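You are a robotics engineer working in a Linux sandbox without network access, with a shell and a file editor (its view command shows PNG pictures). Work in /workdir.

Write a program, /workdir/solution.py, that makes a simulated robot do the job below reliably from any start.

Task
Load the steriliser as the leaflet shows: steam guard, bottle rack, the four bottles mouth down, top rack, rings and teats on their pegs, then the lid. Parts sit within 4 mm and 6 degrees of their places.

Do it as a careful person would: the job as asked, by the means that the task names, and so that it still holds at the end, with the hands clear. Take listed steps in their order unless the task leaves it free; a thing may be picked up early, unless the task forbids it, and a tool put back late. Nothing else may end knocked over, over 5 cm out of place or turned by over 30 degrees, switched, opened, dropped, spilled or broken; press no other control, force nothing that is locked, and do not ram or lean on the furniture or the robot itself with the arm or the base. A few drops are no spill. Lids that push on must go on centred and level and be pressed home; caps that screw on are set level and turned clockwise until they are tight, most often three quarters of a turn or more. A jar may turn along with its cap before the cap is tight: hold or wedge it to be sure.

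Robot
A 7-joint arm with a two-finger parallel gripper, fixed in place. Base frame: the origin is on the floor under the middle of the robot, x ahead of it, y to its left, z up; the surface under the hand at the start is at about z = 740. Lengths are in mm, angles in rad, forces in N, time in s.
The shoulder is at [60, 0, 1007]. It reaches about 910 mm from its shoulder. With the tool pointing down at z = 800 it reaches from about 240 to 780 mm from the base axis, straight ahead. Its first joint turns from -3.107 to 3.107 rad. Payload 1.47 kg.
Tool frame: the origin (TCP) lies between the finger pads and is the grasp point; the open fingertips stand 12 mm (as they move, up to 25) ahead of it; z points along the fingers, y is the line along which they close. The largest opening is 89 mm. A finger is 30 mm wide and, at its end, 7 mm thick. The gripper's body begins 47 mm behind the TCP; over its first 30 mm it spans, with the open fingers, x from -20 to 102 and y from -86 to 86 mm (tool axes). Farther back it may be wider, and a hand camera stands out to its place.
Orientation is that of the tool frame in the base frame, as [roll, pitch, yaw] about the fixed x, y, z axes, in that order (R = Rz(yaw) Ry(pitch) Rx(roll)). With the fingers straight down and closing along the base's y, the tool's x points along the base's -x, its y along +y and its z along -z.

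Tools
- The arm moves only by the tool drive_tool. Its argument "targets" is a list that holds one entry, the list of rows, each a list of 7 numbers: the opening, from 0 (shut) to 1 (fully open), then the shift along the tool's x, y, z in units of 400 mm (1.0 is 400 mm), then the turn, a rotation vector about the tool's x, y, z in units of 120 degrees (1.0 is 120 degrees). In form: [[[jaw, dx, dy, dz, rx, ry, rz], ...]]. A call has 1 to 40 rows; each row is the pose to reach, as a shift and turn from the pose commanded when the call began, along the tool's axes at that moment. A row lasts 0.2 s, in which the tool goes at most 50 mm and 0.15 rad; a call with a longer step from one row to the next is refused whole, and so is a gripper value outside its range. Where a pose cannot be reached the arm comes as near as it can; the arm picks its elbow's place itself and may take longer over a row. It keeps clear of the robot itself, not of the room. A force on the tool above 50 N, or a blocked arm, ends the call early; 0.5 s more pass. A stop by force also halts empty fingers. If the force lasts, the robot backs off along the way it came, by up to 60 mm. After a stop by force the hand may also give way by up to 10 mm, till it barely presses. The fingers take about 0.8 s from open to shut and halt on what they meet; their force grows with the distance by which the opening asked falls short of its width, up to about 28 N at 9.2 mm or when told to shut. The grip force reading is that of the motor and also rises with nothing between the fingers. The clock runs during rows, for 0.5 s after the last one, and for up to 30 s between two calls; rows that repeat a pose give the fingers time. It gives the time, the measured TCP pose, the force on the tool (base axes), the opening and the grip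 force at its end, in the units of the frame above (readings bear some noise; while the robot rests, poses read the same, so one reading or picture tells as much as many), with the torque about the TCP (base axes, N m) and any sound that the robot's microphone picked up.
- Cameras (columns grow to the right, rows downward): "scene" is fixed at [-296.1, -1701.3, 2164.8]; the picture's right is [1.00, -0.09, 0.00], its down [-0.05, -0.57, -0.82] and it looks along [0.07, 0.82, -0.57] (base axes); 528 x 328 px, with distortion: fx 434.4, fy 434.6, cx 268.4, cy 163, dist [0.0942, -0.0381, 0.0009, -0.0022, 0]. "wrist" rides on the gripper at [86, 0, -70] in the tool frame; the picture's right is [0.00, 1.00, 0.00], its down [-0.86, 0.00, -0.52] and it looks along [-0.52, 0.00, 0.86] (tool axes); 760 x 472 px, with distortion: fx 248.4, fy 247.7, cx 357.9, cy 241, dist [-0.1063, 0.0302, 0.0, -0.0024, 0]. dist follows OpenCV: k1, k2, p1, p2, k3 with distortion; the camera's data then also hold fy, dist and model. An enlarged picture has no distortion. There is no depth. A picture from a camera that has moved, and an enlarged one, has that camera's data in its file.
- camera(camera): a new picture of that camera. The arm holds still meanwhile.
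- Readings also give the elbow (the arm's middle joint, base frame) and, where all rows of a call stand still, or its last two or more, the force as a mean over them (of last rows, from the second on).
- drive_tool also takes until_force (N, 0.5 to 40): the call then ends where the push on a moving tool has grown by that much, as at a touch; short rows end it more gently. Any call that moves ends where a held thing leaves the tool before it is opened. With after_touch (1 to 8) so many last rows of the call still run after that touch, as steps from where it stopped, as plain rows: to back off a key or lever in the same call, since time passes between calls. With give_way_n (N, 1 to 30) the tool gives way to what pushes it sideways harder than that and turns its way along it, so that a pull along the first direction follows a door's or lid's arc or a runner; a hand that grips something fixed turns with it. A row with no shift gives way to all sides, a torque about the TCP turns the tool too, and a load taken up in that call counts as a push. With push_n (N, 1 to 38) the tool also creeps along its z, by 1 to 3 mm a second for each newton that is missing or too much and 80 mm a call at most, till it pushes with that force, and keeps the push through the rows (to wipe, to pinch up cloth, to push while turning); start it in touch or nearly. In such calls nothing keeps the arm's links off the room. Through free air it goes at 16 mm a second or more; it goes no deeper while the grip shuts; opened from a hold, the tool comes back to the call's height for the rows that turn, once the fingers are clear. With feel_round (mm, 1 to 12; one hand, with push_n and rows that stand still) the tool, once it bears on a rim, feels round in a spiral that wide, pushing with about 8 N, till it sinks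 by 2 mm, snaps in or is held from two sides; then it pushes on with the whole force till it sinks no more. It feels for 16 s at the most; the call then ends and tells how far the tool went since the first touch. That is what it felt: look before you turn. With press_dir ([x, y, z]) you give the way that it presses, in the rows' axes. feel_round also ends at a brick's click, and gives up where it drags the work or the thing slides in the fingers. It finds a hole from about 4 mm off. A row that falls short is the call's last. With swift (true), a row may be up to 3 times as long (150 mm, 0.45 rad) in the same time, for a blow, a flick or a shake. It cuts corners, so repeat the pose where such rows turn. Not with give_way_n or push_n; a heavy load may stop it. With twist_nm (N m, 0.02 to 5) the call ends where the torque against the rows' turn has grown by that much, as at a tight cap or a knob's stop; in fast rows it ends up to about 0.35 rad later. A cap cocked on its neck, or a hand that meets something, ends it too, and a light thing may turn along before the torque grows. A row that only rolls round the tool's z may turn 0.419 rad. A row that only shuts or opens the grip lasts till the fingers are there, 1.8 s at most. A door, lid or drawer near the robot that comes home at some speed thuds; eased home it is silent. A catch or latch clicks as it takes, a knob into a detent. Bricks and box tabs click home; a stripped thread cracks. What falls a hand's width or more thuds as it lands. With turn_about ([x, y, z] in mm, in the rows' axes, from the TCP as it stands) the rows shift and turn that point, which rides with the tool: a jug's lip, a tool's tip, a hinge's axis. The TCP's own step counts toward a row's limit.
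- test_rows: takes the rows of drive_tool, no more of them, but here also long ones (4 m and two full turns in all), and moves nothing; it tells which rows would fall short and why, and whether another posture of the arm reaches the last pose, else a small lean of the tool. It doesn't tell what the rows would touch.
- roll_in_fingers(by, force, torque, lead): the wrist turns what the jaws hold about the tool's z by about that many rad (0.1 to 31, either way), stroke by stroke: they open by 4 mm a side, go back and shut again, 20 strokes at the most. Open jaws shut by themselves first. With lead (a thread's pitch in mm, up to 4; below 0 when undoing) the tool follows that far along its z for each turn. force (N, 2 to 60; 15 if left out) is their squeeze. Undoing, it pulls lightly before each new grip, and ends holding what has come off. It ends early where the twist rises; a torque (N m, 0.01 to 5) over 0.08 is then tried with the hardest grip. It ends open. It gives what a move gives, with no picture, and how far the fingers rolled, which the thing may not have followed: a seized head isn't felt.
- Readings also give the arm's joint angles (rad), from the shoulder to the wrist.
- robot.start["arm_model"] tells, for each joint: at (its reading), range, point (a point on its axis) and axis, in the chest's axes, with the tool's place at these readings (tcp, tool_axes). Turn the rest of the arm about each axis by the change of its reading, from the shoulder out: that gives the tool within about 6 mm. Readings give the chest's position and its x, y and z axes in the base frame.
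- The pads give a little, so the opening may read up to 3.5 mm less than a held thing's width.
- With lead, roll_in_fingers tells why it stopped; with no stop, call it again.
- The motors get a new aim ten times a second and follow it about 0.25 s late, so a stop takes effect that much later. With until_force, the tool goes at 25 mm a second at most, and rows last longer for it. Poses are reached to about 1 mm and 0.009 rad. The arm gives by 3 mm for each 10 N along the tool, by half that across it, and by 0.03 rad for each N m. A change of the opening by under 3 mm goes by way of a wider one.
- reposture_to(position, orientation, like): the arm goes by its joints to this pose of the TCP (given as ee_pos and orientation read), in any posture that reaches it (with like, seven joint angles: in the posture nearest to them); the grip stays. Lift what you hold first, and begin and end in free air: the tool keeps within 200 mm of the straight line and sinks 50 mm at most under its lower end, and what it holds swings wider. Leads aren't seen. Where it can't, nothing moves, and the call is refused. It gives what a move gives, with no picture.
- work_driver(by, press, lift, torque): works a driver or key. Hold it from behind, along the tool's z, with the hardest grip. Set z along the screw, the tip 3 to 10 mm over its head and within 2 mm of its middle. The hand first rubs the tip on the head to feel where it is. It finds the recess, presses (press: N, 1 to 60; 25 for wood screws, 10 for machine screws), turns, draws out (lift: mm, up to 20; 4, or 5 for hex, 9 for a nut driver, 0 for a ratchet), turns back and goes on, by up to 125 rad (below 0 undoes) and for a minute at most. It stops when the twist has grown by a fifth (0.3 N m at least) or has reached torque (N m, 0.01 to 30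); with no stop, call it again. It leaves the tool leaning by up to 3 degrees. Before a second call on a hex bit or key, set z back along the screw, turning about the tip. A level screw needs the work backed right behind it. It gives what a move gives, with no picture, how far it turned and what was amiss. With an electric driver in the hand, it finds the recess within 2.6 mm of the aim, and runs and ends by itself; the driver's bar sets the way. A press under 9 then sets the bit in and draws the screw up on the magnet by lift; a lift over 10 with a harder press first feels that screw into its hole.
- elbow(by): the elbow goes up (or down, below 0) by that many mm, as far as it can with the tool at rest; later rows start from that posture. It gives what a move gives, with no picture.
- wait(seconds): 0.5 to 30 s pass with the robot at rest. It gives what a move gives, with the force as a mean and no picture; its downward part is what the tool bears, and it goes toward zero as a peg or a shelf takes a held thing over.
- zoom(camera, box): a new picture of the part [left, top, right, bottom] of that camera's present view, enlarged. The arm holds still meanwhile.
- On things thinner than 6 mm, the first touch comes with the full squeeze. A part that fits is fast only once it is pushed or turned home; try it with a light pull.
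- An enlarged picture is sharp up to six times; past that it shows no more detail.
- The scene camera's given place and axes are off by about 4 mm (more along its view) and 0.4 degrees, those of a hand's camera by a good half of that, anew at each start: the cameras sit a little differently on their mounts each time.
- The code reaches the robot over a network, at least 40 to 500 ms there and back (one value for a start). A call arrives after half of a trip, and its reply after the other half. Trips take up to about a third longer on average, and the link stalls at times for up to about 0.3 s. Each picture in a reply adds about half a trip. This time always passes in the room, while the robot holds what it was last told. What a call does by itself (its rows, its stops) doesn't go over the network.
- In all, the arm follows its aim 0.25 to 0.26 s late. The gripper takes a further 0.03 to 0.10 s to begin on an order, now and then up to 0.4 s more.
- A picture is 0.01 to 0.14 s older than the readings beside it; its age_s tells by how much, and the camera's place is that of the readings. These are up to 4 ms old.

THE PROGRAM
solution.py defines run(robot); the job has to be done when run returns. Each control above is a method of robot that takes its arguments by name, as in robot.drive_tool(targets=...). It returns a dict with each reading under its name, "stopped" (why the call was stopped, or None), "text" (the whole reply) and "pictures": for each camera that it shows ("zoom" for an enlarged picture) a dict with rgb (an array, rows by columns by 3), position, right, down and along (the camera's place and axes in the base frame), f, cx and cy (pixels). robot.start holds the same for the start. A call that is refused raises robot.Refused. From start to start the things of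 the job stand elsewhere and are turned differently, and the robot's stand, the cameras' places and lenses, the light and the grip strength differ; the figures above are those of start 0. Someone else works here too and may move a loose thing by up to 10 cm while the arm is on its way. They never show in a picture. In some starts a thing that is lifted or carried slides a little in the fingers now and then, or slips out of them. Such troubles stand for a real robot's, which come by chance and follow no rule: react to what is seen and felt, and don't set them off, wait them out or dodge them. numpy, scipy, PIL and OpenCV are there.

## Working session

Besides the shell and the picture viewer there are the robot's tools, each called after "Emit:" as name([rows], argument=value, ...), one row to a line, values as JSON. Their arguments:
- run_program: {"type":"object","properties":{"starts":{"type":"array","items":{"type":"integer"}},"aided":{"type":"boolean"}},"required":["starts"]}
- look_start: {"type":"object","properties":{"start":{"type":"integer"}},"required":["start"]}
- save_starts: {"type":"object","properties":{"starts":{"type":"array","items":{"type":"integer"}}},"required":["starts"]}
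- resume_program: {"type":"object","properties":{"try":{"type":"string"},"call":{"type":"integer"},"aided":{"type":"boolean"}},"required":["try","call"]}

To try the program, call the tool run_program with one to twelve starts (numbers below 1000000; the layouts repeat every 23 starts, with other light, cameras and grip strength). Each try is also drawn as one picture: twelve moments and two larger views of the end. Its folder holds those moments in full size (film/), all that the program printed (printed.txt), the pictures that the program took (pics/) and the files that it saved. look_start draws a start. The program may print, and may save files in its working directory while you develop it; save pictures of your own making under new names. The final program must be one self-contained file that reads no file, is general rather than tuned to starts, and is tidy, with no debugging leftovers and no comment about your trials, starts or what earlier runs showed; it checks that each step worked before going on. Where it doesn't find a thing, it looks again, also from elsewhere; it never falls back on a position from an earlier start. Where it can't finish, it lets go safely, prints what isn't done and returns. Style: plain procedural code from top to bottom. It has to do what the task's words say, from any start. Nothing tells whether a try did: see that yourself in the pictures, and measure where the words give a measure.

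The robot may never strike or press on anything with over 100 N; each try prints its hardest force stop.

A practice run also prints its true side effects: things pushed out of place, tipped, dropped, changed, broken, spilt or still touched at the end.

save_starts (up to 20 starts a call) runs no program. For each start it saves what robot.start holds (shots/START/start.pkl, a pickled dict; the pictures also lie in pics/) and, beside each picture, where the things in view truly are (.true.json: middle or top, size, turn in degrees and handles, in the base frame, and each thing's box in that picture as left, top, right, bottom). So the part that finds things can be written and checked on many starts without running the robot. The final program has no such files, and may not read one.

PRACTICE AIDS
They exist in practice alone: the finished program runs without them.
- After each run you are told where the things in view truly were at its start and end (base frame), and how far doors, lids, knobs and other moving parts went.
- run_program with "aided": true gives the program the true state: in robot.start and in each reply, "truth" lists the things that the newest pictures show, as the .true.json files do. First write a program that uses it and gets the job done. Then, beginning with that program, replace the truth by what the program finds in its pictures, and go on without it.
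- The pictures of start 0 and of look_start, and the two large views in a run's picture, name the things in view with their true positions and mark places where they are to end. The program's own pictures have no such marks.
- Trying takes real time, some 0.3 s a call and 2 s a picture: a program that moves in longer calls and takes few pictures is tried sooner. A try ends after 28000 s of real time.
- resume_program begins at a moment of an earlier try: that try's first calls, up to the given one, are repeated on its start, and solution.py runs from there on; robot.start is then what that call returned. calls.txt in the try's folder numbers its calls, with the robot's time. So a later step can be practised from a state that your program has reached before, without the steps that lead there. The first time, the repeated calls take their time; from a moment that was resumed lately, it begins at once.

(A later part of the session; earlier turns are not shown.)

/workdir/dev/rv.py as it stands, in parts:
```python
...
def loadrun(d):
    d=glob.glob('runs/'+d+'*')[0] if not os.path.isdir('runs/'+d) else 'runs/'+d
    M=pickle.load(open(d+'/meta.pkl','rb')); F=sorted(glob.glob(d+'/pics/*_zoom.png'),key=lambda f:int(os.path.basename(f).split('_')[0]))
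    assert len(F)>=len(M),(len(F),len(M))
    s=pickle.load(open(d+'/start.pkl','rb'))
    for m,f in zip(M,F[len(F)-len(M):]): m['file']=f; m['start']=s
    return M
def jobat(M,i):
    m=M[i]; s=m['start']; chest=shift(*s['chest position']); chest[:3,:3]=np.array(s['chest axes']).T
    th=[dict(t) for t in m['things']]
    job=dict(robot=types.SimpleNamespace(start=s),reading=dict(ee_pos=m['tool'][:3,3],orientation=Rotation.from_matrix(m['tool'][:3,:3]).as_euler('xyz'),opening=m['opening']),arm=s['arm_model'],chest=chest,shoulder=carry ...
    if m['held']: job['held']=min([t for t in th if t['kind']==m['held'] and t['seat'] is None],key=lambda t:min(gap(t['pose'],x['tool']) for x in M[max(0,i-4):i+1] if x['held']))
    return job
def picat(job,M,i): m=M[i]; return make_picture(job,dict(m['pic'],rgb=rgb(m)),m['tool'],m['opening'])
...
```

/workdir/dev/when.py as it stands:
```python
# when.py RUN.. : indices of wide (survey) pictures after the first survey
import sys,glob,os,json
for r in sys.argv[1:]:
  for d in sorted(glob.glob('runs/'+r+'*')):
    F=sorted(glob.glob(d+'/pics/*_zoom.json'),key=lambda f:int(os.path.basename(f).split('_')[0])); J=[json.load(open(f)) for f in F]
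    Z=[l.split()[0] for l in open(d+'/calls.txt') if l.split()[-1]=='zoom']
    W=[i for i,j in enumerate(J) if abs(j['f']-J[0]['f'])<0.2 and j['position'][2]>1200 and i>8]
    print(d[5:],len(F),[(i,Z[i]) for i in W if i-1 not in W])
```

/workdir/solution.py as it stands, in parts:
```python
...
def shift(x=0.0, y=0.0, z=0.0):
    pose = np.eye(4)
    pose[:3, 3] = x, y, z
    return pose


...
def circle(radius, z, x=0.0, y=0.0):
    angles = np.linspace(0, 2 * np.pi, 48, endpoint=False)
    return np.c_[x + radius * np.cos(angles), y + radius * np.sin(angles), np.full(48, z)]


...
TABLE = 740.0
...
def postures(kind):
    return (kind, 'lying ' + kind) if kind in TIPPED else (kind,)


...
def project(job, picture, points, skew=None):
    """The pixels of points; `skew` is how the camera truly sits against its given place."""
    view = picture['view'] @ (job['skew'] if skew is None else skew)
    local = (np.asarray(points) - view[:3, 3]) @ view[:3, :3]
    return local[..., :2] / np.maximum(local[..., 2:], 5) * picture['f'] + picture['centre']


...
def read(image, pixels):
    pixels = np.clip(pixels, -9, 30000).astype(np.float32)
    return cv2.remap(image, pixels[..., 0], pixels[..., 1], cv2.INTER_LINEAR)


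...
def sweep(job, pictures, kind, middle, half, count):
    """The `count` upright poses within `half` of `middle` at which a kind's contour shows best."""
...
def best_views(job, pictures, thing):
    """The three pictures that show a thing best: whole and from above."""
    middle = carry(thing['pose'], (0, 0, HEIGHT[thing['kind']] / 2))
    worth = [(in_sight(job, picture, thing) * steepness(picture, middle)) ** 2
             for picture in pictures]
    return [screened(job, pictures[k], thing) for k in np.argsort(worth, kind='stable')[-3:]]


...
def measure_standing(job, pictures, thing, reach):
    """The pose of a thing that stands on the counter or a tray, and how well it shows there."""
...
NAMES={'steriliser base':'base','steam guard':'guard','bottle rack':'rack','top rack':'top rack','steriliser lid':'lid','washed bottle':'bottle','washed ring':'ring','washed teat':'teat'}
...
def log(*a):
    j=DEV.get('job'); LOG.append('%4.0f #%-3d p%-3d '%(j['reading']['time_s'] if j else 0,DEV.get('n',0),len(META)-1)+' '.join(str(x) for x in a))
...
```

```bash
cd /workdir; export OMP_NUM_THREADS=1; cp solution_033.py solution.py; cat > dev/tt.py <<'EOF'
# tt.py RUN:first,last : teat sightings in those survey pictures
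from rv import *
def survey(d,a,b,kind='teat'):
    M=loadrun(d); job=jobat(M,min(b+6 if a==0 else b+1,len(M)-1)); job['held']=None; job['rounds']=1
    pics=[picat(job,M,i) for i in range(a,b+1)]
    job['things']=[t for t in job['things'] if t['kind'] not in postures(kind) or t['seat'] is not None]
    T={tuple(np.round(t['centre'][:2])) for m in M[a:b+1] for t in m['truth'] or [] if NAMES.get(t['name'])==kind and t['centre'][2]<850}
    return M,job,pics,T
if __name__=='__main__':
  for x in sys.argv[1:]:
    d,r=x.split(':'); a,b=map(int,r.split(',')); M,job,pics,T=survey(d,a,b); print(x,'cast',job['cast'].round(2),'true',[list(map(int,t)) for t in T])
    for score,pose in sweep(job,pics,'teat',(400,130,TABLE+2),680,10):
        p,q=measure_standing(job,pics,{'kind':'teat','pose':pose},10)
        print('  %.2f+%.2f'%(score,q),p[:2,3].round(),'TRUE' if min(norm(p[:2,3]-t) for t in T)<8 else '')
    for t in T:
        p,q=measure_standing(job,pics,{'kind':'teat','pose':shift(*t,742)},10); s=sweep(job,pics,'teat',(*t,742),6,1)
        cols=[]
        for pic in best_views(job,pics,{'kind':'teat','pose':p}):
            for r in (7,21):
                c=read(pic['rgb'],project(job,pic,circle(r,750,*t))[None])[0]/job['cast']; L=100*np.log(c+2); cols.append('%.0f,%.0f,%.0f'%(np.median(c[:,1]),np.median(L[:,0]-L[:,1]),np.median(L[:,2]-L[:,1])))
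        print('  at true',list(map(int,t)),'%.2f+%.2f'%(s[0][0] if s else 0,q),' '.join(cols))
EOF
python dev/tt.py 035_start151:0,8 016_start36:0,8; python dev/when.py 035_start151; grep -n "look_closely teat" runs/035_start151/log.txt | head -4
```

```text
035_start151:0,8 cast [1. 1. 1.] true [[320, 193], [652, 361], [570, 286], [506, 122]]
  0.45+0.78 [505. 123.] TRUE
  0.40+0.80 [569. 287.] TRUE
  0.28+0.62 [277. 542.] 
  0.22+0.24 [-257.  741.] 
  0.20+0.51 [582. 398.] 
  0.19+0.51 [466. 407.] 
  0.19+0.28 [733. 391.] 
  0.19+0.49 [493. 434.] 
  0.18+0.39 [ 62. 590.] 
  0.18+0.28 [301. 181.] 
  at true [320, 193] 0.00+0.00 157,-2,-17 145,10,-23 176,-3,-16 178,8,-16 206,-3,-16 166,10,-23
  at true [652, 361] 0.00+0.30 173,-3,-17 168,9,-24 184,-3,-17 100,12,-29 171,-3,-16 134,11,-26
  at true [570, 286] 0.40+0.83 179,-4,-15 104,-19,14 202,-4,-15 105,-20,16 168,-4,-15 100,-20,16
  at true [506, 122] 0.45+0.78 178,-4,-15 119,-21,17 204,-4,-15 104,-21,17 207,-4,-15 123,-21,17
016_start36:0,8 cast [0.93 1.   1.04] true [[320, 193], [652, 361], [506, 122]]
  0.60+0.75 [505. 122.] TRUE
  0.59+0.84 [569. 287.] 
  0.57+0.84 [317. 194.] TRUE
  0.57+0.86 [652. 364.] TRUE
  0.19+0.37 [ 66. 595.] 
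  0.17+0.34 [ 93. 622.] 
  0.16+0.00 [-104.  502.] 
  0.13+0.00 [-14. 319.] 
  0.12+0.21 [199. 481.] 
  0.12+0.30 [ 96. 439.] 
  at true [320, 193] 0.58+0.86 176,9,-21 146,21,-29 171,9,-21 167,20,-23 184,9,-21 155,22,-29
  at true [652, 361] 0.57+0.86 137,9,-22 126,22,-28 159,8,-21 94,22,-29 153,8,-21 119,24,-30
  at true [506, 122] 0.60+0.73 185,8,-20 113,-8,12 197,7,-19 129,-7,10 180,7,-19 112,-8,12
035_start151 174 [(67, '332'), (122, '607'), (132, '644'), (144, '687'), (154, '721'), (164, '756')]
322: 828 #637 p130 > look_closely teat[294.5 560.8 740. ]
336: 889 #673 p140 > look_closely teat[466.7 408.8 740. ]
338: 902 #677 p141 > look_closely teat[254.9 520.1 740. ]
354: 965 #714 p152 > look_closely teat[292.6 557.4 740. ]
```

```bash
cd /workdir; wc -l src/*; cat src/e_survey.py
```

```text
  229 src/a_geo.py
  371 src/b_move.py
  213 src/c_see.py
   79 src/d_find.py
  214 src/e_survey.py
  341 src/f_work.py
  100 src/t_aided.py
   59 src/t_dev.py
   16 src/t_drop.py
   10 src/t_drop_all.py
   25 src/t_survey.py
   30 src/t_tip.py
 1687 total
# ---------------------------------------------------------------- taking stock

FURNITURE = ('rack tray', 'draining tray', 'base', 'leaflet')
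LOOSE = ('lid', 'rack', 'top rack', 'bottle', 'guard', 'ring', 'teat')


def skin(thing):
    return carry(thing['pose'], np.vstack(SHAPE[thing['kind']]))


def in_front(picture, points, pose, foot):
    """Whether these points of something at `pose` may hide what stands at `foot`."""
    way = (points.mean(0) - foot)[:2]
    if points[:, 2].max() <= foot[2] + 3:
        return False
    return way @ (picture['view'][:2, 3] - foot[:2]) > 0 if norm(way) > 15 else pose[2, 3] > foot[2]


def screened(job, picture, thing):
    """The picture with whatever stands in front of a thing masked out."""
    clear = picture['clear'].copy()
    for other in job['things']:
        held = other is job['held']
        if other is thing or other['kind'] == 'leaflet' or held and other['kind'] == 'lid':
            continue
        pose = picture['tool'] @ job['grip'] if held else other['pose']
        for piece in SHAPE[other['kind']][other['kind'] in TRAYS:]:
            if held or in_front(picture, carry(pose, piece), pose, thing['pose'][:3, 3]):
                cover(job, picture, clear, carry(pose, piece))
    return dict(picture, clear=clear)


def in_sight(job, picture, thing):
    """The share of a thing that the picture shows."""
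    return read(picture['clear'], project(job, picture, skin(thing))[None]).mean()


def best_views(job, pictures, thing):
    """The three pictures that show a thing best: whole and from above."""
    middle = carry(thing['pose'], (0, 0, HEIGHT[thing['kind']] / 2))
    worth = [(in_sight(job, picture, thing) * steepness(picture, middle)) ** 2
             for picture in pictures]
    return [screened(job, pictures[k], thing) for k in np.argsort(worth, kind='stable')[-3:]]


def floor_under(job, pose):
    """The height of the counter or tray under a pose."""
    for thing in job['things']:
        if thing['kind'] in TRAYS:
            if all(abs((inv(thing['pose']) @ pose)[:2, 3]) < SHAPE[thing['kind']][0].max(0)[:2]):
                return TRAY_FLOOR
    return TABLE


def measure_standing(job, pictures, thing, reach):
    """The pose of a thing that stands on the counter or a tray, and how well it shows there."""
    kind, pose = thing['kind'], thing['pose'].copy()
    if pose[2, 3] < TABLE + 15:
        pose[2, 3] = TABLE if kind in FURNITURE else floor_under(job, pose)
    spin = 3 * reach if kind in LYING else reach / 2 if CONTOURS[kind][2] else 0
    views = best_views(job, pictures, thing)
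    return fit(job, views, kind, pose, (reach, reach, 0, 0, 0, spin), reach)[:2]


def post_shows(job, pictures, pose):
    """How plainly the tall post that tells the bottle rack from the top rack stands at a pose."""
    points = carry(pose, [(0, 0, z) for z in range(90, 140, 5)])
    pixels = [project(job, picture, points)[None] for picture in pictures]
    colours = np.vstack([read(picture['rgb'], spots)[read(picture['clear'], spots) > 0]
                         for picture, spots in zip(pictures, pixels)])
    return likeness('rack', colours / job['cast']).sum() / max(len(colours), 1)


def sightings(job, pictures, kind, count):
    """Things of a kind that the pictures may show, each with how sure that is."""
    found = []
    for score, pose in sweep(job, pictures, kind, (400, 130, TABLE + 2), 680, count):
        facing = abs(wrap(yaw_of(pose) + 90 - bearing(job, pose)[0])) < 90
        if kind == 'leaflet' and not facing:
            continue
        if kind == 'draining tray' and not facing:
            pose = pose @ turn(z=180)
        pose, quality = measure_standing(job, pictures, {'kind': kind, 'pose': pose}, 10)
        if score + quality > (1 if kind in LYING else 0.7):
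            post = post_shows(job, pictures, pose) if kind == 'rack' else 0
            found.append((score + quality + 2 * post, {'kind': kind, 'pose': pose, 'seat': None}))
    return found


def find(job, pictures, kind):
    """Add the things of a kind that are not yet known, as far as the pictures show them."""
    missing = len(SEATS[kind][1]) if kind in SEATS else 1
    missing -= sum(thing['kind'] in postures(kind) for thing in job['things'])
    if not missing:
        return
    found = sightings(job, pictures, kind, missing + 3)
    if kind in TIPPED and job['rounds'] > 1:
        found += sightings(job, pictures, 'lying ' + kind, missing + 5)
    trays = [thing for thing in job['things'] if thing['kind'] in TRAYS]
    room = box_points((-190, 20, 2), (190, 140, 2), 20) if kind == 'leaflet' else circle(5, 5)
    for _, thing in sorted(found, key=lambda choice: -choice[0]):
        taken = sunk(relief(job, trays if kind in LOOSE else ()), carry(thing['pose'], room)) > 0
        if missing and not taken:
            job['things'].append(thing)
            missing -= 1


def look_from(job, direction, out, z, lean):
    """A wide picture from high up, with the hand this far out in this direction."""
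    keep_posture(job)
    travel(job, station(job, direction, out, z, lean))
    return take_picture(job)


def balance_white(job, pictures):
    """Take the colour cast from the base's white top."""
    spots = carry(one(job, 'base')['pose'], circle(55, 50.5))
    colours = np.vstack([read(picture['rgb'] * picture['clear'][..., None],
                              project(job, picture, spots)[None])[0] for picture in pictures])
    colours = colours[(colours.min(1) > 40) & (colours.max(1) < 245)]
    if len(colours):
        job['cast'] = np.median(colours / colours[:, 1:2], axis=0)


def move_thing(job, thing, pose):
    """Note where a thing is. One look counts only in part against the base's calibrated place."""
    if thing['kind'] == 'base':
        if job['calibrated'] and gap(pose, thing['pose']) < 3:
            pose = blend(thing['pose'], pose, 0.25)
        for other in job['things']:
            if other['seat'] is not None:
                other['pose'] = pose @ inv(thing['pose']) @ other['pose']
    thing['pose'] = pose


def forget(job, thing):
    job['things'] = [other for other in job['things'] if other is not thing]


def loose(job, *kinds):
    return [thing for thing in job['things'] if thing['kind'] in kinds and thing['seat'] is None]


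def restore(job, thing):
    """Take a piece of furniture back on the list, at its new place if it was found elsewhere."""
    found = one(job, thing['kind'])
    job['things'].append(thing)
    if found:
        forget(job, found)
        turned = wrap(yaw_of(found['pose']) - yaw_of(thing['pose']))
        quarters = wrap(turned, 90) - turned if thing['kind'] == 'base' else 0
        move_thing(job, thing, found['pose'] @ turn(z=quarters))


def review(job, pictures, kinds):
    """Keep the things of these kinds that still show where they were, and find the others."""
    for kind in kinds:
        gone = []
        for thing in loose(job, *postures(kind)):
            pose, quality = measure_standing(job, pictures, thing, 8)
            if quality > 0.5:
                move_thing(job, thing, pose)
            else:
                gone.append(thing)
                forget(job, thing)
        find(job, pictures, kind)
        if gone and kind in FURNITURE:
            restore(job, gone[0])


def take_stock(job):
    """Look over the whole counter, from other places each time, and note where everything is."""
    job['rounds'] += 1
    swing = wrap(13 * (job['rounds'] - 1), 32)
    pictures = [look_from(job, direction + swing, 330, 1150, 33)
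                for direction in (-45, -10, 25, 60, 90)]
    review(job, pictures, FURNITURE[:3])
    if not one(job, 'base'):
        return
    if job['rounds'] == 1:
        balance_white(job, pictures)
    directions = [bearing(job, thing['pose'])[0] for thing in job['things']
                  if thing['kind'] in FURNITURE[:3]]
    for direction in sorted([*directions, min(directions) - 18], reverse=True):
        pictures.append(look_from(job, direction - abs(swing) / 2, 620, 1130, 30))
    if not job['calibrated']:
        review(job, pictures, ('leaflet', *LOOSE[:4]))
        job['calibrated'] = calibrate(job)
    review(job, pictures, (*TRAYS, 'leaflet', *LOOSE))


def calibrate(job):
    """Find how the camera truly sits on the hand by looking at the base from several sides."""
    base, pictures = one(job, 'base'), []
    top, direction = carry(base['pose'], (0, 0, 50)), bearing(job, base['pose'])[0]
    heights, hand = cv2.dilate(relief(job), disc(25)), hand_points(WIDEST)
    sides = (0, 31, 380), (75, 20, 270), (-75, 20, 270), (0, 0, 250), (0, 45, 280)
    for swing, lean, nearest in sides:
        for back in range(nearest, 420, 30):
            pose = aimed(top, direction + swing, lean, back)
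            if sunk(heights, carry(pose, hand)) < -10 and arm_is_free(job, heights, pose):
                keep_posture(job)
                travel(job, pose)
                pictures.append(screened(job, take_picture(job, skin(base)), base))
                break
    if len(pictures) < 2:
        return False
    pose, quality, skew = fit(job, pictures, 'base', base['pose'], (5, 5, 1, 0, 0, 3), 10,
                              skew_spread=(4, 4, 5, 0.5, 0.5, 0.5))
    if quality > 0.6:
        base['pose'], job['skew'] = pose, skew
    return quality > 0.6
```

```bash
cd /workdir; cat src/f_work.py
```

```text
# ---------------------------------------------------------------- handling the parts


def look_at(job, thing, spread, reach):
    """Measure a thing in an enlarged picture; gives its pose and how well it shows there."""
    picture = screened(job, take_picture(job, skin(thing)), thing)
    return fit(job, [picture], thing['kind'], thing['pose'], spread, reach)[:2]


def still_there(job, thing, reach):
    """Look at a standing thing again and note exactly where it is; False if it is gone."""
    spin = reach / 2 if thing['kind'] in SQUARE else 0
    freedom = (2, 0, 4, reach) if thing['kind'] in LYING else (1, 0, 0, spin)
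    pose, quality = look_at(job, thing, (reach, reach, *freedom), reach)
    if quality > 0.45:
        move_thing(job, thing, pose)
    return quality > 0.45


def holding(job):
    """Whether something keeps the shut fingers apart."""
    return job['reading']['opening'] > 3


def measure_held(job):
    """See how the part sits in the fingers, where it may have slid; False if it is not there."""
    thing, kind = job['held'], job['held']['kind']
    thing['pose'] = tool_pose(job) @ job['grip']
    picture, best = take_picture(job, skin(thing)), 0.4
    spread = (4, 4, 4, 5, 5, 3) if kind in SQUARE else (4, 1, 4, 1, 6, 0)
    expected = picture['tool'] @ job['grip']
    for slide in (0, 5, 10, 15):
        pose, quality, _ = fit(job, [picture], kind, shift(z=-slide) @ expected, spread, 6,
                               pivot=job['way']['lowest'] + 8)
        if quality > best:
            job['grip'], best = inv(picture['tool']) @ pose, quality + 0.04
        if best > 0.95:
            break
    return holding(job)


def let_go(job):
    """Open the fingers a little and draw them up clear of the part."""
    thing, way = job['held'], job['way']
    thing['pose'], job['held'] = tool_pose(job) @ job['grip'], None
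    set_jaw(job, max(way['width'], job['reading']['opening']) + 9)
    withdraw(job, HEIGHT[thing['kind']] - way['lowest'] + 15)


def reach_round(job, thing, way):
    """Bring the open fingers down round a standing part, looking at it again at each stage."""
    hold = inv(thing['pose']) @ way['pose']
    over = shift(z=HEIGHT[thing['kind']] - way['lowest'] + 8)
    hover = shift(z=40) @ over @ way['pose']
    job['jaw'] = way['opening'] if rise_to_open(job, hover) else WIDEST
    if travel(job, hover) or not still_there(job, thing, 10):
        return False
    job['jaw'] = way['opening']
    if follow(job, [over @ thing['pose'] @ hold], 20) or not still_there(job, thing, 6):
        return False
    settle(job, over @ thing['pose'] @ hold)
    if follow(job, [thing['pose'] @ hold], 4, until_force=4) or not still_there(job, thing, 4):
        return False
    settle(job, thing['pose'] @ hold)
    return True


def take(job, thing, way):
    """Grip a standing part in this way and lift it; False if that fails."""
    if not reach_round(job, thing, way):
        withdraw(job, HEIGHT[thing['kind']] - way['lowest'] + 15)
        return False
    set_jaw(job, 0)
    rest(job)
    job.update(held=thing, way=way, origin=thing['pose'],
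               grip=inv(tool_pose(job)) @ thing['pose'])
    job['grip'][1, 3] = 0
    if abs(job['reading']['opening'] - way['width']) > 4:
        let_go(job)
        return False
    depth = sunk(relief(job), carry(thing['pose'], load_points(thing['kind'])))
    lifted = shift(z=max(25, depth + 12)) @ tool_pose(job)
    if not follow(job, [lifted], 10) and measure_held(job):
        return True
    stand_at(job, job['origin'])
    return False


def stance_at(job, place):
    """The best tool pose that sets the held part at a place, or None."""
    kind, maps = job['held']['kind'], maps_round(job, job['held'], place)
    return seat_stance(job, maps, kind, place, inv(job['grip']), job['way']['width'])[1]


def height_over(job, place):
    """How far the held part is above a place."""
    return (tool_pose(job) @ job['grip'])[2, 3] - place[2, 3]


def lower(job, place, beyond=3.0):
    """Let the held part down by feel until it bears, to `beyond` under this place at most."""
    goal = place @ inv(job['grip'])
    touch = height_over(job, place) > 16 and follow(job, [shift(z=8) @ goal], 4, until_force=4)
    if not touch:
        follow(job, [shift(z=-beyond) @ goal], 1.5, until_force=4)
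    return height_over(job, place)


def feel_in(job):
    """Let the held part feel its way off a rim and down."""
    down = -tool_pose(job)[2, :3]
    job['reading'] = job['robot'].drive_tool(targets=[[[0.0] * 7] * 2], push_n=8, feel_round=3,
                                             press_dir=down.tolist())
    rest(job)


def find_stack(job, kind):
    """Look at the part of the steriliser that guides this kind; False if it is not in its place."""
    base = one(job, 'base')
    guide = one(job, 'top rack') if SEATS[kind][0] == 'top rack' else base
    pose, quality = look_at(job, guide, (8, 8, 0.3, 0, 0, 4), 8)
    if quality < 0.4:
        return False
    if guide is not base and gap(pose, guide['pose']) > 4:
        move_thing(job, base, pose @ inv(guide['pose']) @ base['pose'])
    move_thing(job, guide, pose)
    return True


def lookout(job, kind, goal):
    """A pose near a seat from which the camera sees past the held part to the steriliser."""
    above, heading = shift(z=SEATS[kind][2] + 30) @ goal, turn(z=yaw_of(goal))
    asides = []
    if kind in SQUARE:
        asides = carry(heading, [(-40, 170, 0), (-40, -170, 0), (-110, 0, 0)])
    if SEATS[kind][0] == 'top rack':
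        inward = (one(job, 'top rack')['pose'] - goal @ job['grip'])[:3, 3] * [1, 1, 0]
        asides = [inward + carry(heading, (-65, 0, 0))]
    views = [raised(job, shift(*aside) @ above) for aside in asides]
    return min((view for view in views if arm_is_free(job, relief(job), view)),
               key=lambda view: gap(view, tool_pose(job)), default=above)


def put(job, thing, seat):
    """Carry the held part to its seat and set it in; False if it does not get there."""
    kind = thing['kind']
    bearer, entry = one(job, SEATS[kind][0]), SEATS[kind][2]
    for _ in range(3):
        place = bearer['pose'] @ seat
        goal = stance_at(job, place)
        if goal is None:
            return False
        place = inv(bearer['pose']) @ goal @ job['grip']
        if kind != 'lid' and (travel(job, lookout(job, kind, goal)) or not find_stack(job, kind)):
            return False
        place = bearer['pose'] @ place
        if travel(job, shift(z=entry + 12) @ place @ inv(job['grip'])) or not measure_held(job):
            return False
        goal = shift(z=entry + 4) @ place @ inv(job['grip'])
        follow(job, [goal], 10)
        settle(job, goal, job['grip'][:3, 3], 0.4)
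        height = lower(job, place, 0 if bearer['kind'] == 'top rack' else 3)
        if 2 < height < 26 and holding(job) and kind in ('guard', *SQUARE):
            feel_in(job)
        if not holding(job):
            return False
        if height_over(job, place) < 2:
            return True
        follow(job, [shift(z=entry + 12 - height_over(job, place)) @ tool_pose(job)], 10)
        if not measure_held(job):
            return False
    return False


def set_down(job, place):
    """Carry the held part to a place and lower it; False if it does not come to stand there."""
    goal = stance_at(job, place)
    goal = place @ inv(job['grip']) if goal is None else goal
    return not travel(job, raised(job, goal)) and lower(job, goal @ job['grip']) < 15


def stand_at(job, place):
    """Stand the part at a place, else at a free one, else on what lies below it, and let go."""
    done = not holding(job) or set_down(job, place)
    done = done or not holding(job) or set_down(job, free_places(job, job['held'], place)[0])
    if not done and holding(job):
        part = tool_pose(job) @ job['grip']
        lower(job, shift(z=TABLE - part[2, 3]) @ part)
    let_go(job)


def view_over(job, thing, lean, back):
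    """A pose in reach from which the camera looks at a thing's top; else the present pose."""
    top, present = carry(thing['pose'], (0, 0, HEIGHT[thing['kind']])), tool_pose(job)
    headings = [yaw_of(present), *(bearing(job, thing['pose'])[0] + np.array([0, 45, -45]))]
    views = (raised(job, aimed(top, heading, lean, back)) for heading in headings)
    return next((view for view in views if arm_is_free(job, relief(job), view)), present)


def check_seat(job, thing, seat):
    """Whether a part that was let go sits in its seat; None if it does not show near there."""
    kind, place = thing['kind'], one(job, SEATS[thing['kind']][0])['pose'] @ seat
    middle, spin = (0, 0, HEIGHT[kind] / 2), 2 if kind in SQUARE else 0
    level = shift(*thing['pose'][:2, 3], place[2, 3]) @ turn(z=yaw_of(thing['pose']))
    thing['pose'], verdict = level, None
    for lean, back in ((31, 200), (31, 160)) if kind == 'guard' else ((10, 200), (31, 240)):
        travel(job, view_over(job, thing, lean, back))
        picture = screened(job, take_picture(job, skin(thing)), thing)
        upright, quality, _ = fit(job, [picture], kind, level, (4, 4, 0, 0, 0, spin), 6)
        tilted, better, _ = fit(job, [picture], kind, level, (4, 4, 4, 4, 4, spin), 8)
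        if max(quality, better) > 0.35:
            thing['pose'] = tilted if better > quality + 0.3 else upright
            miss = inv(place) @ thing['pose']
            askew = max(tilt_of(miss), abs(wrap(yaw_of(miss), 90)) if spin else 0)
            verdict = norm(carry(miss, middle) - middle) < 3.5 and askew < 4
        if verdict:
            break
    return verdict


def choose_pick(job, things, place):
    """One of these parts and the way to take it to a place, a sure grip first; else two Nones."""
    choice = None, None
    for thing in things:
        way = plan_pick(job, thing, place)
        if way and way['cost'] < LAST_RESORT:
            return thing, way
        if way:
            choice = thing, way
    return choice


def load(job, kind, seat):
    """Bring one part of a kind to this seat; False if the counter needs another look."""
    things = loose(job, kind)
    for _ in range(3):
        place = one(job, SEATS[kind][0])['pose'] @ seat
        thing, way = choose_pick(job, things, place)
        keep_posture(job)
        if thing is None or not take(job, thing, way):
            return False
        things = [thing]
        if way['cost'] >= LAST_RESORT:
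            stand_at(job, free_places(job, thing, job['origin'])[0])
            continue
        if put(job, thing, seat):
            let_go(job)
        else:
            stand_at(job, job['origin'])
        seated = check_seat(job, thing, seat) if gap(thing['pose'], place) < 20 else None
        if seated:
            thing['seat'] = seat
        if seated is not False:
            return bool(seated)
    return False


def look_closely(job, thing, kind):
    """See from close by whether a part stands or lies, and note it anew."""
    travel(job, view_over(job, thing, 31, 200 + HEIGHT[kind] / 2))
    picture = take_picture(job, carry(thing['pose'], circle(HEIGHT[kind] + 20, 0)))
    count = len(job['things'])
    forget(job, thing)
    find(job, [picture], kind)
    if len(job['things']) < count:
        job['things'].append(thing)


def set_upright(job, thing, kind):
    """Take a part that lies on its side, turn the hand in the air, and stand it at a free place."""
    way = plan_righting(job, thing, kind)
    keep_posture(job)
    if not way or not take(job, thing, way):
        return
    straighten_arm(job)
    arrived = not travel(job, shift(z=180) @ way['goal']) and measure_held(job)
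    thing['kind'], job['grip'] = kind, job['grip'] @ inv(way['upright'])
    place = way['goal'] @ inv(way['upright'] @ way['hold'])
    if arrived and lower(job, place) < 15:
        let_go(job)
    else:
        stand_at(job, place)
    withdraw(job, 100)


def recover(job, kind):
    """Find out anew where everything is, and stand up a part of this kind that has tipped over."""
    take_stock(job)
    if kind in TIPPED:
        for thing in loose(job, *postures(kind)):
            look_closely(job, thing, kind)
        if loose(job, 'lying ' + kind):
            set_upright(job, loose(job, 'lying ' + kind)[0], kind)
            take_stock(job)


def all_known(job):
    return len(job['things']) == len(FURNITURE) + sum(len(seats) for _, seats, _ in SEATS.values())


def load_all(job):
    """Find everything and load it in order, as far as that goes."""
    straighten_arm(job)
    for _ in range(3):
        take_stock(job)
        if all_known(job) and job['calibrated']:
            break
    if not job['calibrated']:
        return
    for kind, (_, seats, _) in SEATS.items():
        for seat in seats:
            for _ in range(5):
                if load(job, kind, seat):
                    break
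                recover(job, kind)
            else:
                return


def run(robot):
    start = robot.start
    chest = shift(*start['chest position'])
    chest[:3, :3] = np.array(start['chest axes']).T
    job = {'robot': robot, 'reading': start, 'arm': start['arm_model'], 'chest': chest,
           'shoulder': carry(chest, start['arm_model']['point'][0]), 'jaw': WIDEST,
           'held': None, 'way': None, 'grip': None, 'origin': None, 'things': [], 'rounds': 0,
           'skew': np.eye(4), 'cast': np.ones(3), 'calibrated': False}
    job['mount'] = inv(tool_pose(job)) @ view_of(start['pictures']['wrist'])
    job['mounts'] = [job['mount']]
    try:
        load_all(job)
    except robot.Refused as refusal:
        print('The robot refused a move:', refusal)
        if job['held']:
            stand_at(job, job['origin'])
        withdraw(job)
    travel(job, station(job, bearing(job, tool_pose(job))[0], 380, 1150, 20))
    for kind, (_, seats, _) in SEATS.items():
        loaded = sum(thing['kind'] == kind and thing['seat'] is not None for thing in job['things'])
        if loaded < len(seats):
            print(f'Not done: {kind} ({loaded} of {len(seats)} loaded)')
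```

```bash
cd /workdir; cat src/c_see.py src/d_find.py
```

```text
# ---------------------------------------------------------------- pictures

# Rims inside a thing's outline: +1 where the inside looks more like the thing, -1 where less,
# 0 where it may be either.
RIMS = {
    'base': [(circle(31.45, 50.5), 0)],
    'bottle': [(circle(23.8, 111), 1), (circle(17.8, 5), -1)],
    'ring': [(circle(12.8, 21), 0)],
    'top rack': [(block(6.55, 0.1, 34.2), 0)],
    'lid': [(block(83.1, 12.5, 0), -1), (SHAPE['lid'][2], 0)],
    'draining tray': [(peg, 0) for peg in SHAPE['draining tray'][1:]],
}


def view_of(shot):
    """The pose of the camera that took a shot."""
    view = shift(*shot['position'])
    axes = np.column_stack([shot['right'], shot['down'], shot['along']])
    view[:3, :3] = Rotation.from_matrix(axes).as_matrix()
    return view


def zoom_box(job, points):
    """The part of the hand camera's plain picture that holds these points."""
    lens = job['robot'].start['pictures']['wrist']
    size = np.array(lens['rgb'].shape[1::-1], float)
    if points is None:
        return [0, 0, int(size[0]), int(size[1])]
    local = carry(inv(tool_pose(job) @ job['mount']), points)
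    rays = np.clip(local[:, :2] / np.maximum(local[:, 2:], 20), -1.6, 1.6)
    spread = (rays ** 2).sum(1, keepdims=True)
    bend = 1 + lens['dist'][0] * spread + lens['dist'][1] * spread ** 2
    pixels = np.clip(rays * bend * lens['f'] + [lens['cx'], lens['cy']], 0, size)
    half = size / 2 * np.clip(((np.ptp(pixels, axis=0) * 1.15 + 40) / size).max(), 1 / 6, 1)
    middle = np.clip((pixels.min(0) + pixels.max(0)) / 2, half, size - half)
    return [int(edge) for edge in np.r_[middle - half, middle + half]]


def make_picture(job, shot, tool, opening):
    """A shot with its place and a mask of what the hand leaves clear."""
    job['mounts'].append(inv(tool) @ view_of(shot))
    job['mount'] = np.mean(job['mounts'], axis=0)
    picture = {'rgb': cv2.GaussianBlur(shot['rgb'].astype(np.float32), (0, 0), 0.7),
               'view': blend(view_of(shot), tool @ job['mount'], 0.5),
               'f': shot['f'], 'centre': (shot['cx'], shot['cy'])}
    picture['tool'] = picture['view'] @ inv(job['mount'])
    picture['clear'] = np.zeros(shot['rgb'].shape[:2], np.uint8)
    picture['clear'][3:-3, 3:-3] = 1
    for piece in hand_pieces(opening):
        cover(job, picture, picture['clear'], carry(picture['tool'], piece))
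    return picture


def take_picture(job, points=None):
    """An undistorted picture from the hand at rest, enlarged round these points."""
    rest(job)
    shot = job['robot'].zoom(camera='wrist', box=zoom_box(job, points))['pictures']['zoom']
    return make_picture(job, shot, tool_pose(job), job['reading']['opening'])


def project(job, picture, points, skew=None):
    """The pixels of points; `skew` is how the camera truly sits against its given place."""
    view = picture['view'] @ (job['skew'] if skew is None else skew)
    local = (np.asarray(points) - view[:3, 3]) @ view[:3, :3]
    return local[..., :2] / np.maximum(local[..., 2:], 5) * picture['f'] + picture['centre']


def cover(job, picture, mask, points):
    """Clear the part of a mask that a convex piece covers."""
    pixels = np.clip(project(job, picture, points), -20000, 20000).astype(np.int32)
    cv2.fillConvexPoly(mask, cv2.convexHull(pixels), 0)


def read(image, pixels):
    pixels = np.clip(pixels, -9, 30000).astype(np.float32)
    return cv2.remap(image, pixels[..., 0], pixels[..., 1], cv2.INTER_LINEAR)


def hand_pieces(opening):
    """Convex pieces that hold all of the hand that its camera sees."""
    inner, tip, pieces = opening / 2, lead(opening), []
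    for low, high in (((-16, inner - 1, tip - 40), (16, inner + 8.5, tip + 1.5)),
                      ((-16, inner, tip - 50), (16, inner + 15, tip - 9)),
                      ((-19, inner - 2, -60), (19, inner + 24, tip - 32)),
                      ((-19, 8, -75), (19, inner + 45, tip - 52))):
        pieces += [corners(low, high), corners(low, high) * [1, -1, 1]]
    return pieces + [corners((-38, -70, -75), (38, 70, -50))]


def likeness(kind, rgb):
    """How much each colour is like that of this kind; pale things go by their darkest channel."""
    kind, logs = kind.split()[-1], 100 * np.log(np.maximum(rgb, 0) + 2)
    red, blue = logs[..., 0] - logs[..., 1], logs[..., 2] - logs[..., 1]
    teal = np.interp(-red, (0, 25, 65), (0, 0.2, 1))
    if kind == 'rack':
        return teal
    if kind == 'guard':
        return np.interp(red - np.maximum(blue, -1.4 * red) / 2, (0, 40, 100), (0, 0.35, 1))
    if kind == 'ring':
        return np.interp(blue + 1.3 * red, (10, 70), (0, 1))
    if kind == 'teat':
        amber = np.exp(-((red - 5) / 12) ** 2 - (np.maximum(abs(blue + 24) - 4, 0) / 10) ** 2)
        return amber - teal / 2
    if kind == 'tray':
        return np.clip((blue - red + 20) / 30, 0, 1)
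    return logs.min(-1) / (60 if kind in ('base', 'leaflet') else 25)


# ---------------------------------------------------------------- measuring by edges


def outline(job, picture, kind, pose):
    """Points of a thing that lie on its edges in this picture, with outward normals and signs."""
    pieces, clear = [(piece, 1) for piece in SHAPE[kind]], picture['clear']
    hulls, found = [], []
    for piece, sign in pieces + RIMS.get(kind, []):
        pixels = project(job, picture, carry(pose, piece)).astype(np.float32)
        order = cv2.convexHull(pixels, returnPoints=False).ravel()
        order = np.r_[order, order[0]]
        hulls.append(pixels[order])
        marks = np.r_[0, np.cumsum(norm(np.diff(pixels[order], axis=0), axis=1) + 1e-6)]
        along = np.arange(0.5, marks[-1], max(3.0, marks[-1] / 240))
        side = np.searchsorted(marks, along) - 1
        share = ((along - marks[side]) / np.diff(marks)[side])[:, None]
        first, second = order[side], order[side + 1]
        normals = (pixels[second] - pixels[first])[:, ::-1] * [1, -1] / np.diff(marks)[side, None]
        found.append(np.c_[piece[first] * (1 - share) + piece[second] * share, normals,
                           np.full(len(side), sign), np.full(len(side), len(found) < len(pieces))])
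    found = np.vstack(found)
    if len(found) == 0:
        return found[:, :3], found[:, 3:5], found[:, 5]
    pixels, bare = project(job, picture, carry(pose, found[:, :3])), np.ones_like(clear)
    for hull in hulls[:len(pieces)]:
        cv2.fillConvexPoly(bare, np.clip(hull * 8, -1e6, 1e6).astype(np.int32), 0, shift=3)
    keep = (read(bare, (pixels + 2 * found[:, 3:5])[None])[0] > 0) | (found[:, 6] == 0)
    keep &= read(clear, pixels[None] + np.array([-3, 0, 3])[:, None, None] * found[:, 3:5]).all(0)
    return found[keep, :3], found[keep, 3:5], found[keep, 5]


def find_edges(job, picture, kind, pose, reach):
    """For each visible point of the outline, the best edge within `reach` pixels across it."""
    points, normals, signs = outline(job, picture, kind, pose)
    if len(points) == 0:
        return points, normals, normals, np.zeros(0, bool)
    pixels = project(job, picture, carry(pose, points))
    steps = np.arange(-2 * int(reach + 4), 2 * int(reach + 4) + 1) / 2
    lines = pixels[:, None] + steps[:, None] * normals[:, None]
    beside = (normals[:, ::-1] * [1, -1])[:, None]
    colours = np.mean([read(picture['rgb'], lines + step * beside) for step in (-1.5, 0, 1.5)], 0)
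    like = likeness(kind, colours / job['cast'])
    brightness = colours.mean((1, 2))[:, None] + 20
    jump = norm(colours[:, 8:-4] - colours[:, 4:-8], axis=2) / brightness
    before, at, after = jump[:, :-2], jump[:, 1:-1], jump[:, 2:]
    fall = (like[:, 1:-13] - like[:, 13:-1]) * signs[:, None]
    fall[signs == 0] = 1
    steps, clear = steps[7:-7], read(picture['clear'], lines)[:, 7:-7]
    score = np.sqrt(at) * np.clip(fall, 0, 0.6) * (1 - 0.4 * (steps / (reach + 2)) ** 2)
    score *= clear * (at >= before) * (at > after) * (at > 0.035) * (fall > 0.12)
    best = np.arange(len(points)), score.argmax(1)
    between = (after - before)[best] / (4 * (2 * at - before - after)[best] + 1e-9)
    offset = steps[best[1]] + np.clip(between, -0.25, 0.25)
    return points, normals, pixels + offset[:, None] * normals, score.max(1) > 0


def nudge(values):
    return shift(*values[:3]) @ turn(*values[3:])


def nudged(job, pose, pivot, values):
    """A thing's pose and the camera's skew, each changed by six of the values."""
    moved = pose @ shift(z=pivot) @ nudge(values[:6]) @ shift(z=-pivot)
    return moved, job['skew'] @ nudge(values[6:])


def misses(job, pictures, edges, pose, skew):
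    """How many pixels each point of the outline lies off the edge that was found for it."""
    return np.concatenate([
        ((project(job, picture, carry(pose, points), skew) - seen) * normals).sum(1)
        for picture, (points, normals, seen, _) in zip(pictures, edges)])


def fit(job, pictures, kind, pose, spread, reach, pivot=0.0, skew_spread=(0,) * 6):
    """Move a thing's pose, and with `skew_spread` the camera's, until its edges lie on those seen.

    `spread` tells how far each may go along and about its own axes, turning at height `pivot`;
    `reach` is how far off the edges may be at first. Gives the pose, the share of the visible
    outline that agrees with it, and the camera's skew.
    """
    spread = np.r_[spread, skew_spread].astype(float)
    free, values = np.flatnonzero(spread), np.zeros(12)
    middle = carry(pose, (0, 0, HEIGHT[kind] / 2))
    scales = np.array([shot['f'] / norm(shot['view'][:3, 3] - middle) for shot in pictures])
    for stage in reach * np.array([1, 0.6, 0.35, 0.2, 0.1, 0, 0]):
        moved, skew = nudged(job, pose, pivot, values)
        reaches = np.clip(stage * scales, 2.5, 60)
        edges = [find_edges(dict(job, skew=skew), picture, kind, moved, pixels)
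                 for picture, pixels in zip(pictures, reaches)]
        good, counts = np.concatenate([edge[3] for edge in edges]), [len(edge[3]) for edge in edges]
        if good.sum() < 12:
            return pose, 0.0, job['skew']
        widths = np.repeat(reaches, counts)
        for narrowing in (1.5, 3, 4):
            miss, *beside = (misses(job, pictures, edges, *nudged(job, pose, pivot, values + step))
                             for step in (0, *0.01 * np.eye(12)[free]))
            slope = (beside - miss) / 0.01
            weighted = slope * good / (1 + (miss * narrowing / widths) ** 2) ** 2 / widths ** 2
            values[free] -= np.linalg.solve(weighted @ slope.T + np.diag(spread[free] ** -2.0),
                                            weighted @ miss + values[free] / spread[free] ** 2)
    moved, skew = nudged(job, pose, pivot, values)
    near = np.repeat(np.maximum(1.5, 0.7 * scales), counts)
    return moved, np.mean(good & (abs(misses(job, pictures, edges, moved, skew)) < near)), skew


# ---------------------------------------------------------------- finding things


def shadow(kind):
    """The outline of a kind as seen from straight above, at half its height."""
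    hull = cv2.convexHull(np.vstack(SHAPE[kind])[:, :2].astype(np.float32))[:, 0]
    return np.c_[hull, np.full(len(hull), HEIGHT[kind] / 2)]


# The plainest level outline of each kind, how far to either side of it the colours are compared,
# and the turn after which it looks the same.
CONTOURS = {
    'leaflet': (np.array([[-218, 20, 6], [-210, 0, 6], [210, 0, 6], [218, 20, 6]]), 10, 360),
    'rack tray': (oblong(175, 185, 13, 6), 10, 180),
    'draining tray': (oblong(160, 130, 14, 6), 10, 180),
    'base': (block(90, 18, 50), 6, 90),
    'lid': (block(85.8, 15, 173), 7, 90),
    'rack': (block(75, 16, 6), 6, 90),
    'top rack': (block(75, 16, 6), 6, 90),
    'bottle': (circle(24.5, 112), 5, 0),
    'guard': (circle(30, 6), 6, 0),
    'ring': (circle(23, 14), 6, 0),
    'teat': (circle(13, 10), 6, 0),
    **{kind: (shadow(kind), 6, 360) for kind in LYING},
}


def steepness(picture, points):
    """How steeply a picture looks down on points: 1 from straight above."""
    rays = picture['view'][:3, 3] - points
    return rays[..., 2] / norm(rays, axis=-1)


def likeness_map(job, pictures, kind, plane):
    """How much each point of a level grid looks like this kind; NaN where no picture shows it."""
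    total, views = 0.0, 0.0
    for picture in pictures:
        pixels = project(job, picture, plane)
        weight = read(picture['clear'], pixels) * steepness(picture, plane) ** 6
        total = total + weight * likeness(kind, read(picture['rgb'], pixels) / job['cast'])
        views = views + weight
    return np.where(views > 0, total / (views + 1e-9), np.nan).astype(np.float32)


def probes(kind):
    """Level points just inside a kind's contour, and their partners just outside it."""
    contour, band, _ = CONTOURS[kind]
    loop = contour[:, :2] if kind == 'leaflet' else np.vstack([contour, contour[:1]])[:, :2]
    marks = np.r_[0, np.cumsum(norm(np.diff(loop, axis=0), axis=1))]
    along = np.linspace(0.015, 0.985, 24) * marks[-1]
    points, ahead = (np.column_stack([np.interp(along + step, marks, loop[:, k]) for k in (0, 1)])
                     for step in (0, 1))
    normals = (ahead - points)[:, ::-1] * [1, -1]
    return np.array([points - band * normals, points + band * normals])


def sweep(job, pictures, kind, middle, half, count):
    """The `count` upright poses within `half` of `middle` at which a kind's contour shows best."""
    contour, band, period = CONTOURS[kind]
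    cell = band / 2
    rim = int((np.hypot(contour[:, 0], contour[:, 1]).max() + band) / cell) + 1
    span = cell * np.arange(-int(half / cell) - rim, int(half / cell) + rim + 1)
    plane = np.dstack([*np.meshgrid(middle[0] + span, middle[1] + span),
                       np.full((len(span),) * 2, middle[2] + contour[0, 2])])
    like, pairs = likeness_map(job, pictures, kind, plane), probes(kind)
    size, yaws, scores = len(span) - 2 * rim, np.arange(0, period + 1e-3, 4.5), []
    for yaw in yaws:
        sides = rim + np.round(pairs @ turn(z=yaw)[:2, :2].T / cell).astype(int)
        inner, outer = (np.array([like[j:j + size, i:i + size] for i, j in side]) for side in sides)
        falls = np.clip(inner - outer, -0.3, 0.6)
        falls[np.isnan(falls)] = 0
        scores.append(falls.mean(0) - 0.4 * falls.std(0))
    best = cv2.GaussianBlur(np.max(scores, 0), (0, 0), 0.7)
    rows, columns = np.nonzero((best == cv2.dilate(best, np.ones((13, 13)))) & (best > 0.02))
    return [(best[j, i], shift(*plane[j + rim, i + rim, :2], middle[2])
             @ turn(z=yaws[np.argmax([score[j, i] for score in scores])]))
            for _, j, i in sorted(zip(-best[rows, columns], rows, columns))[:count]]
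```

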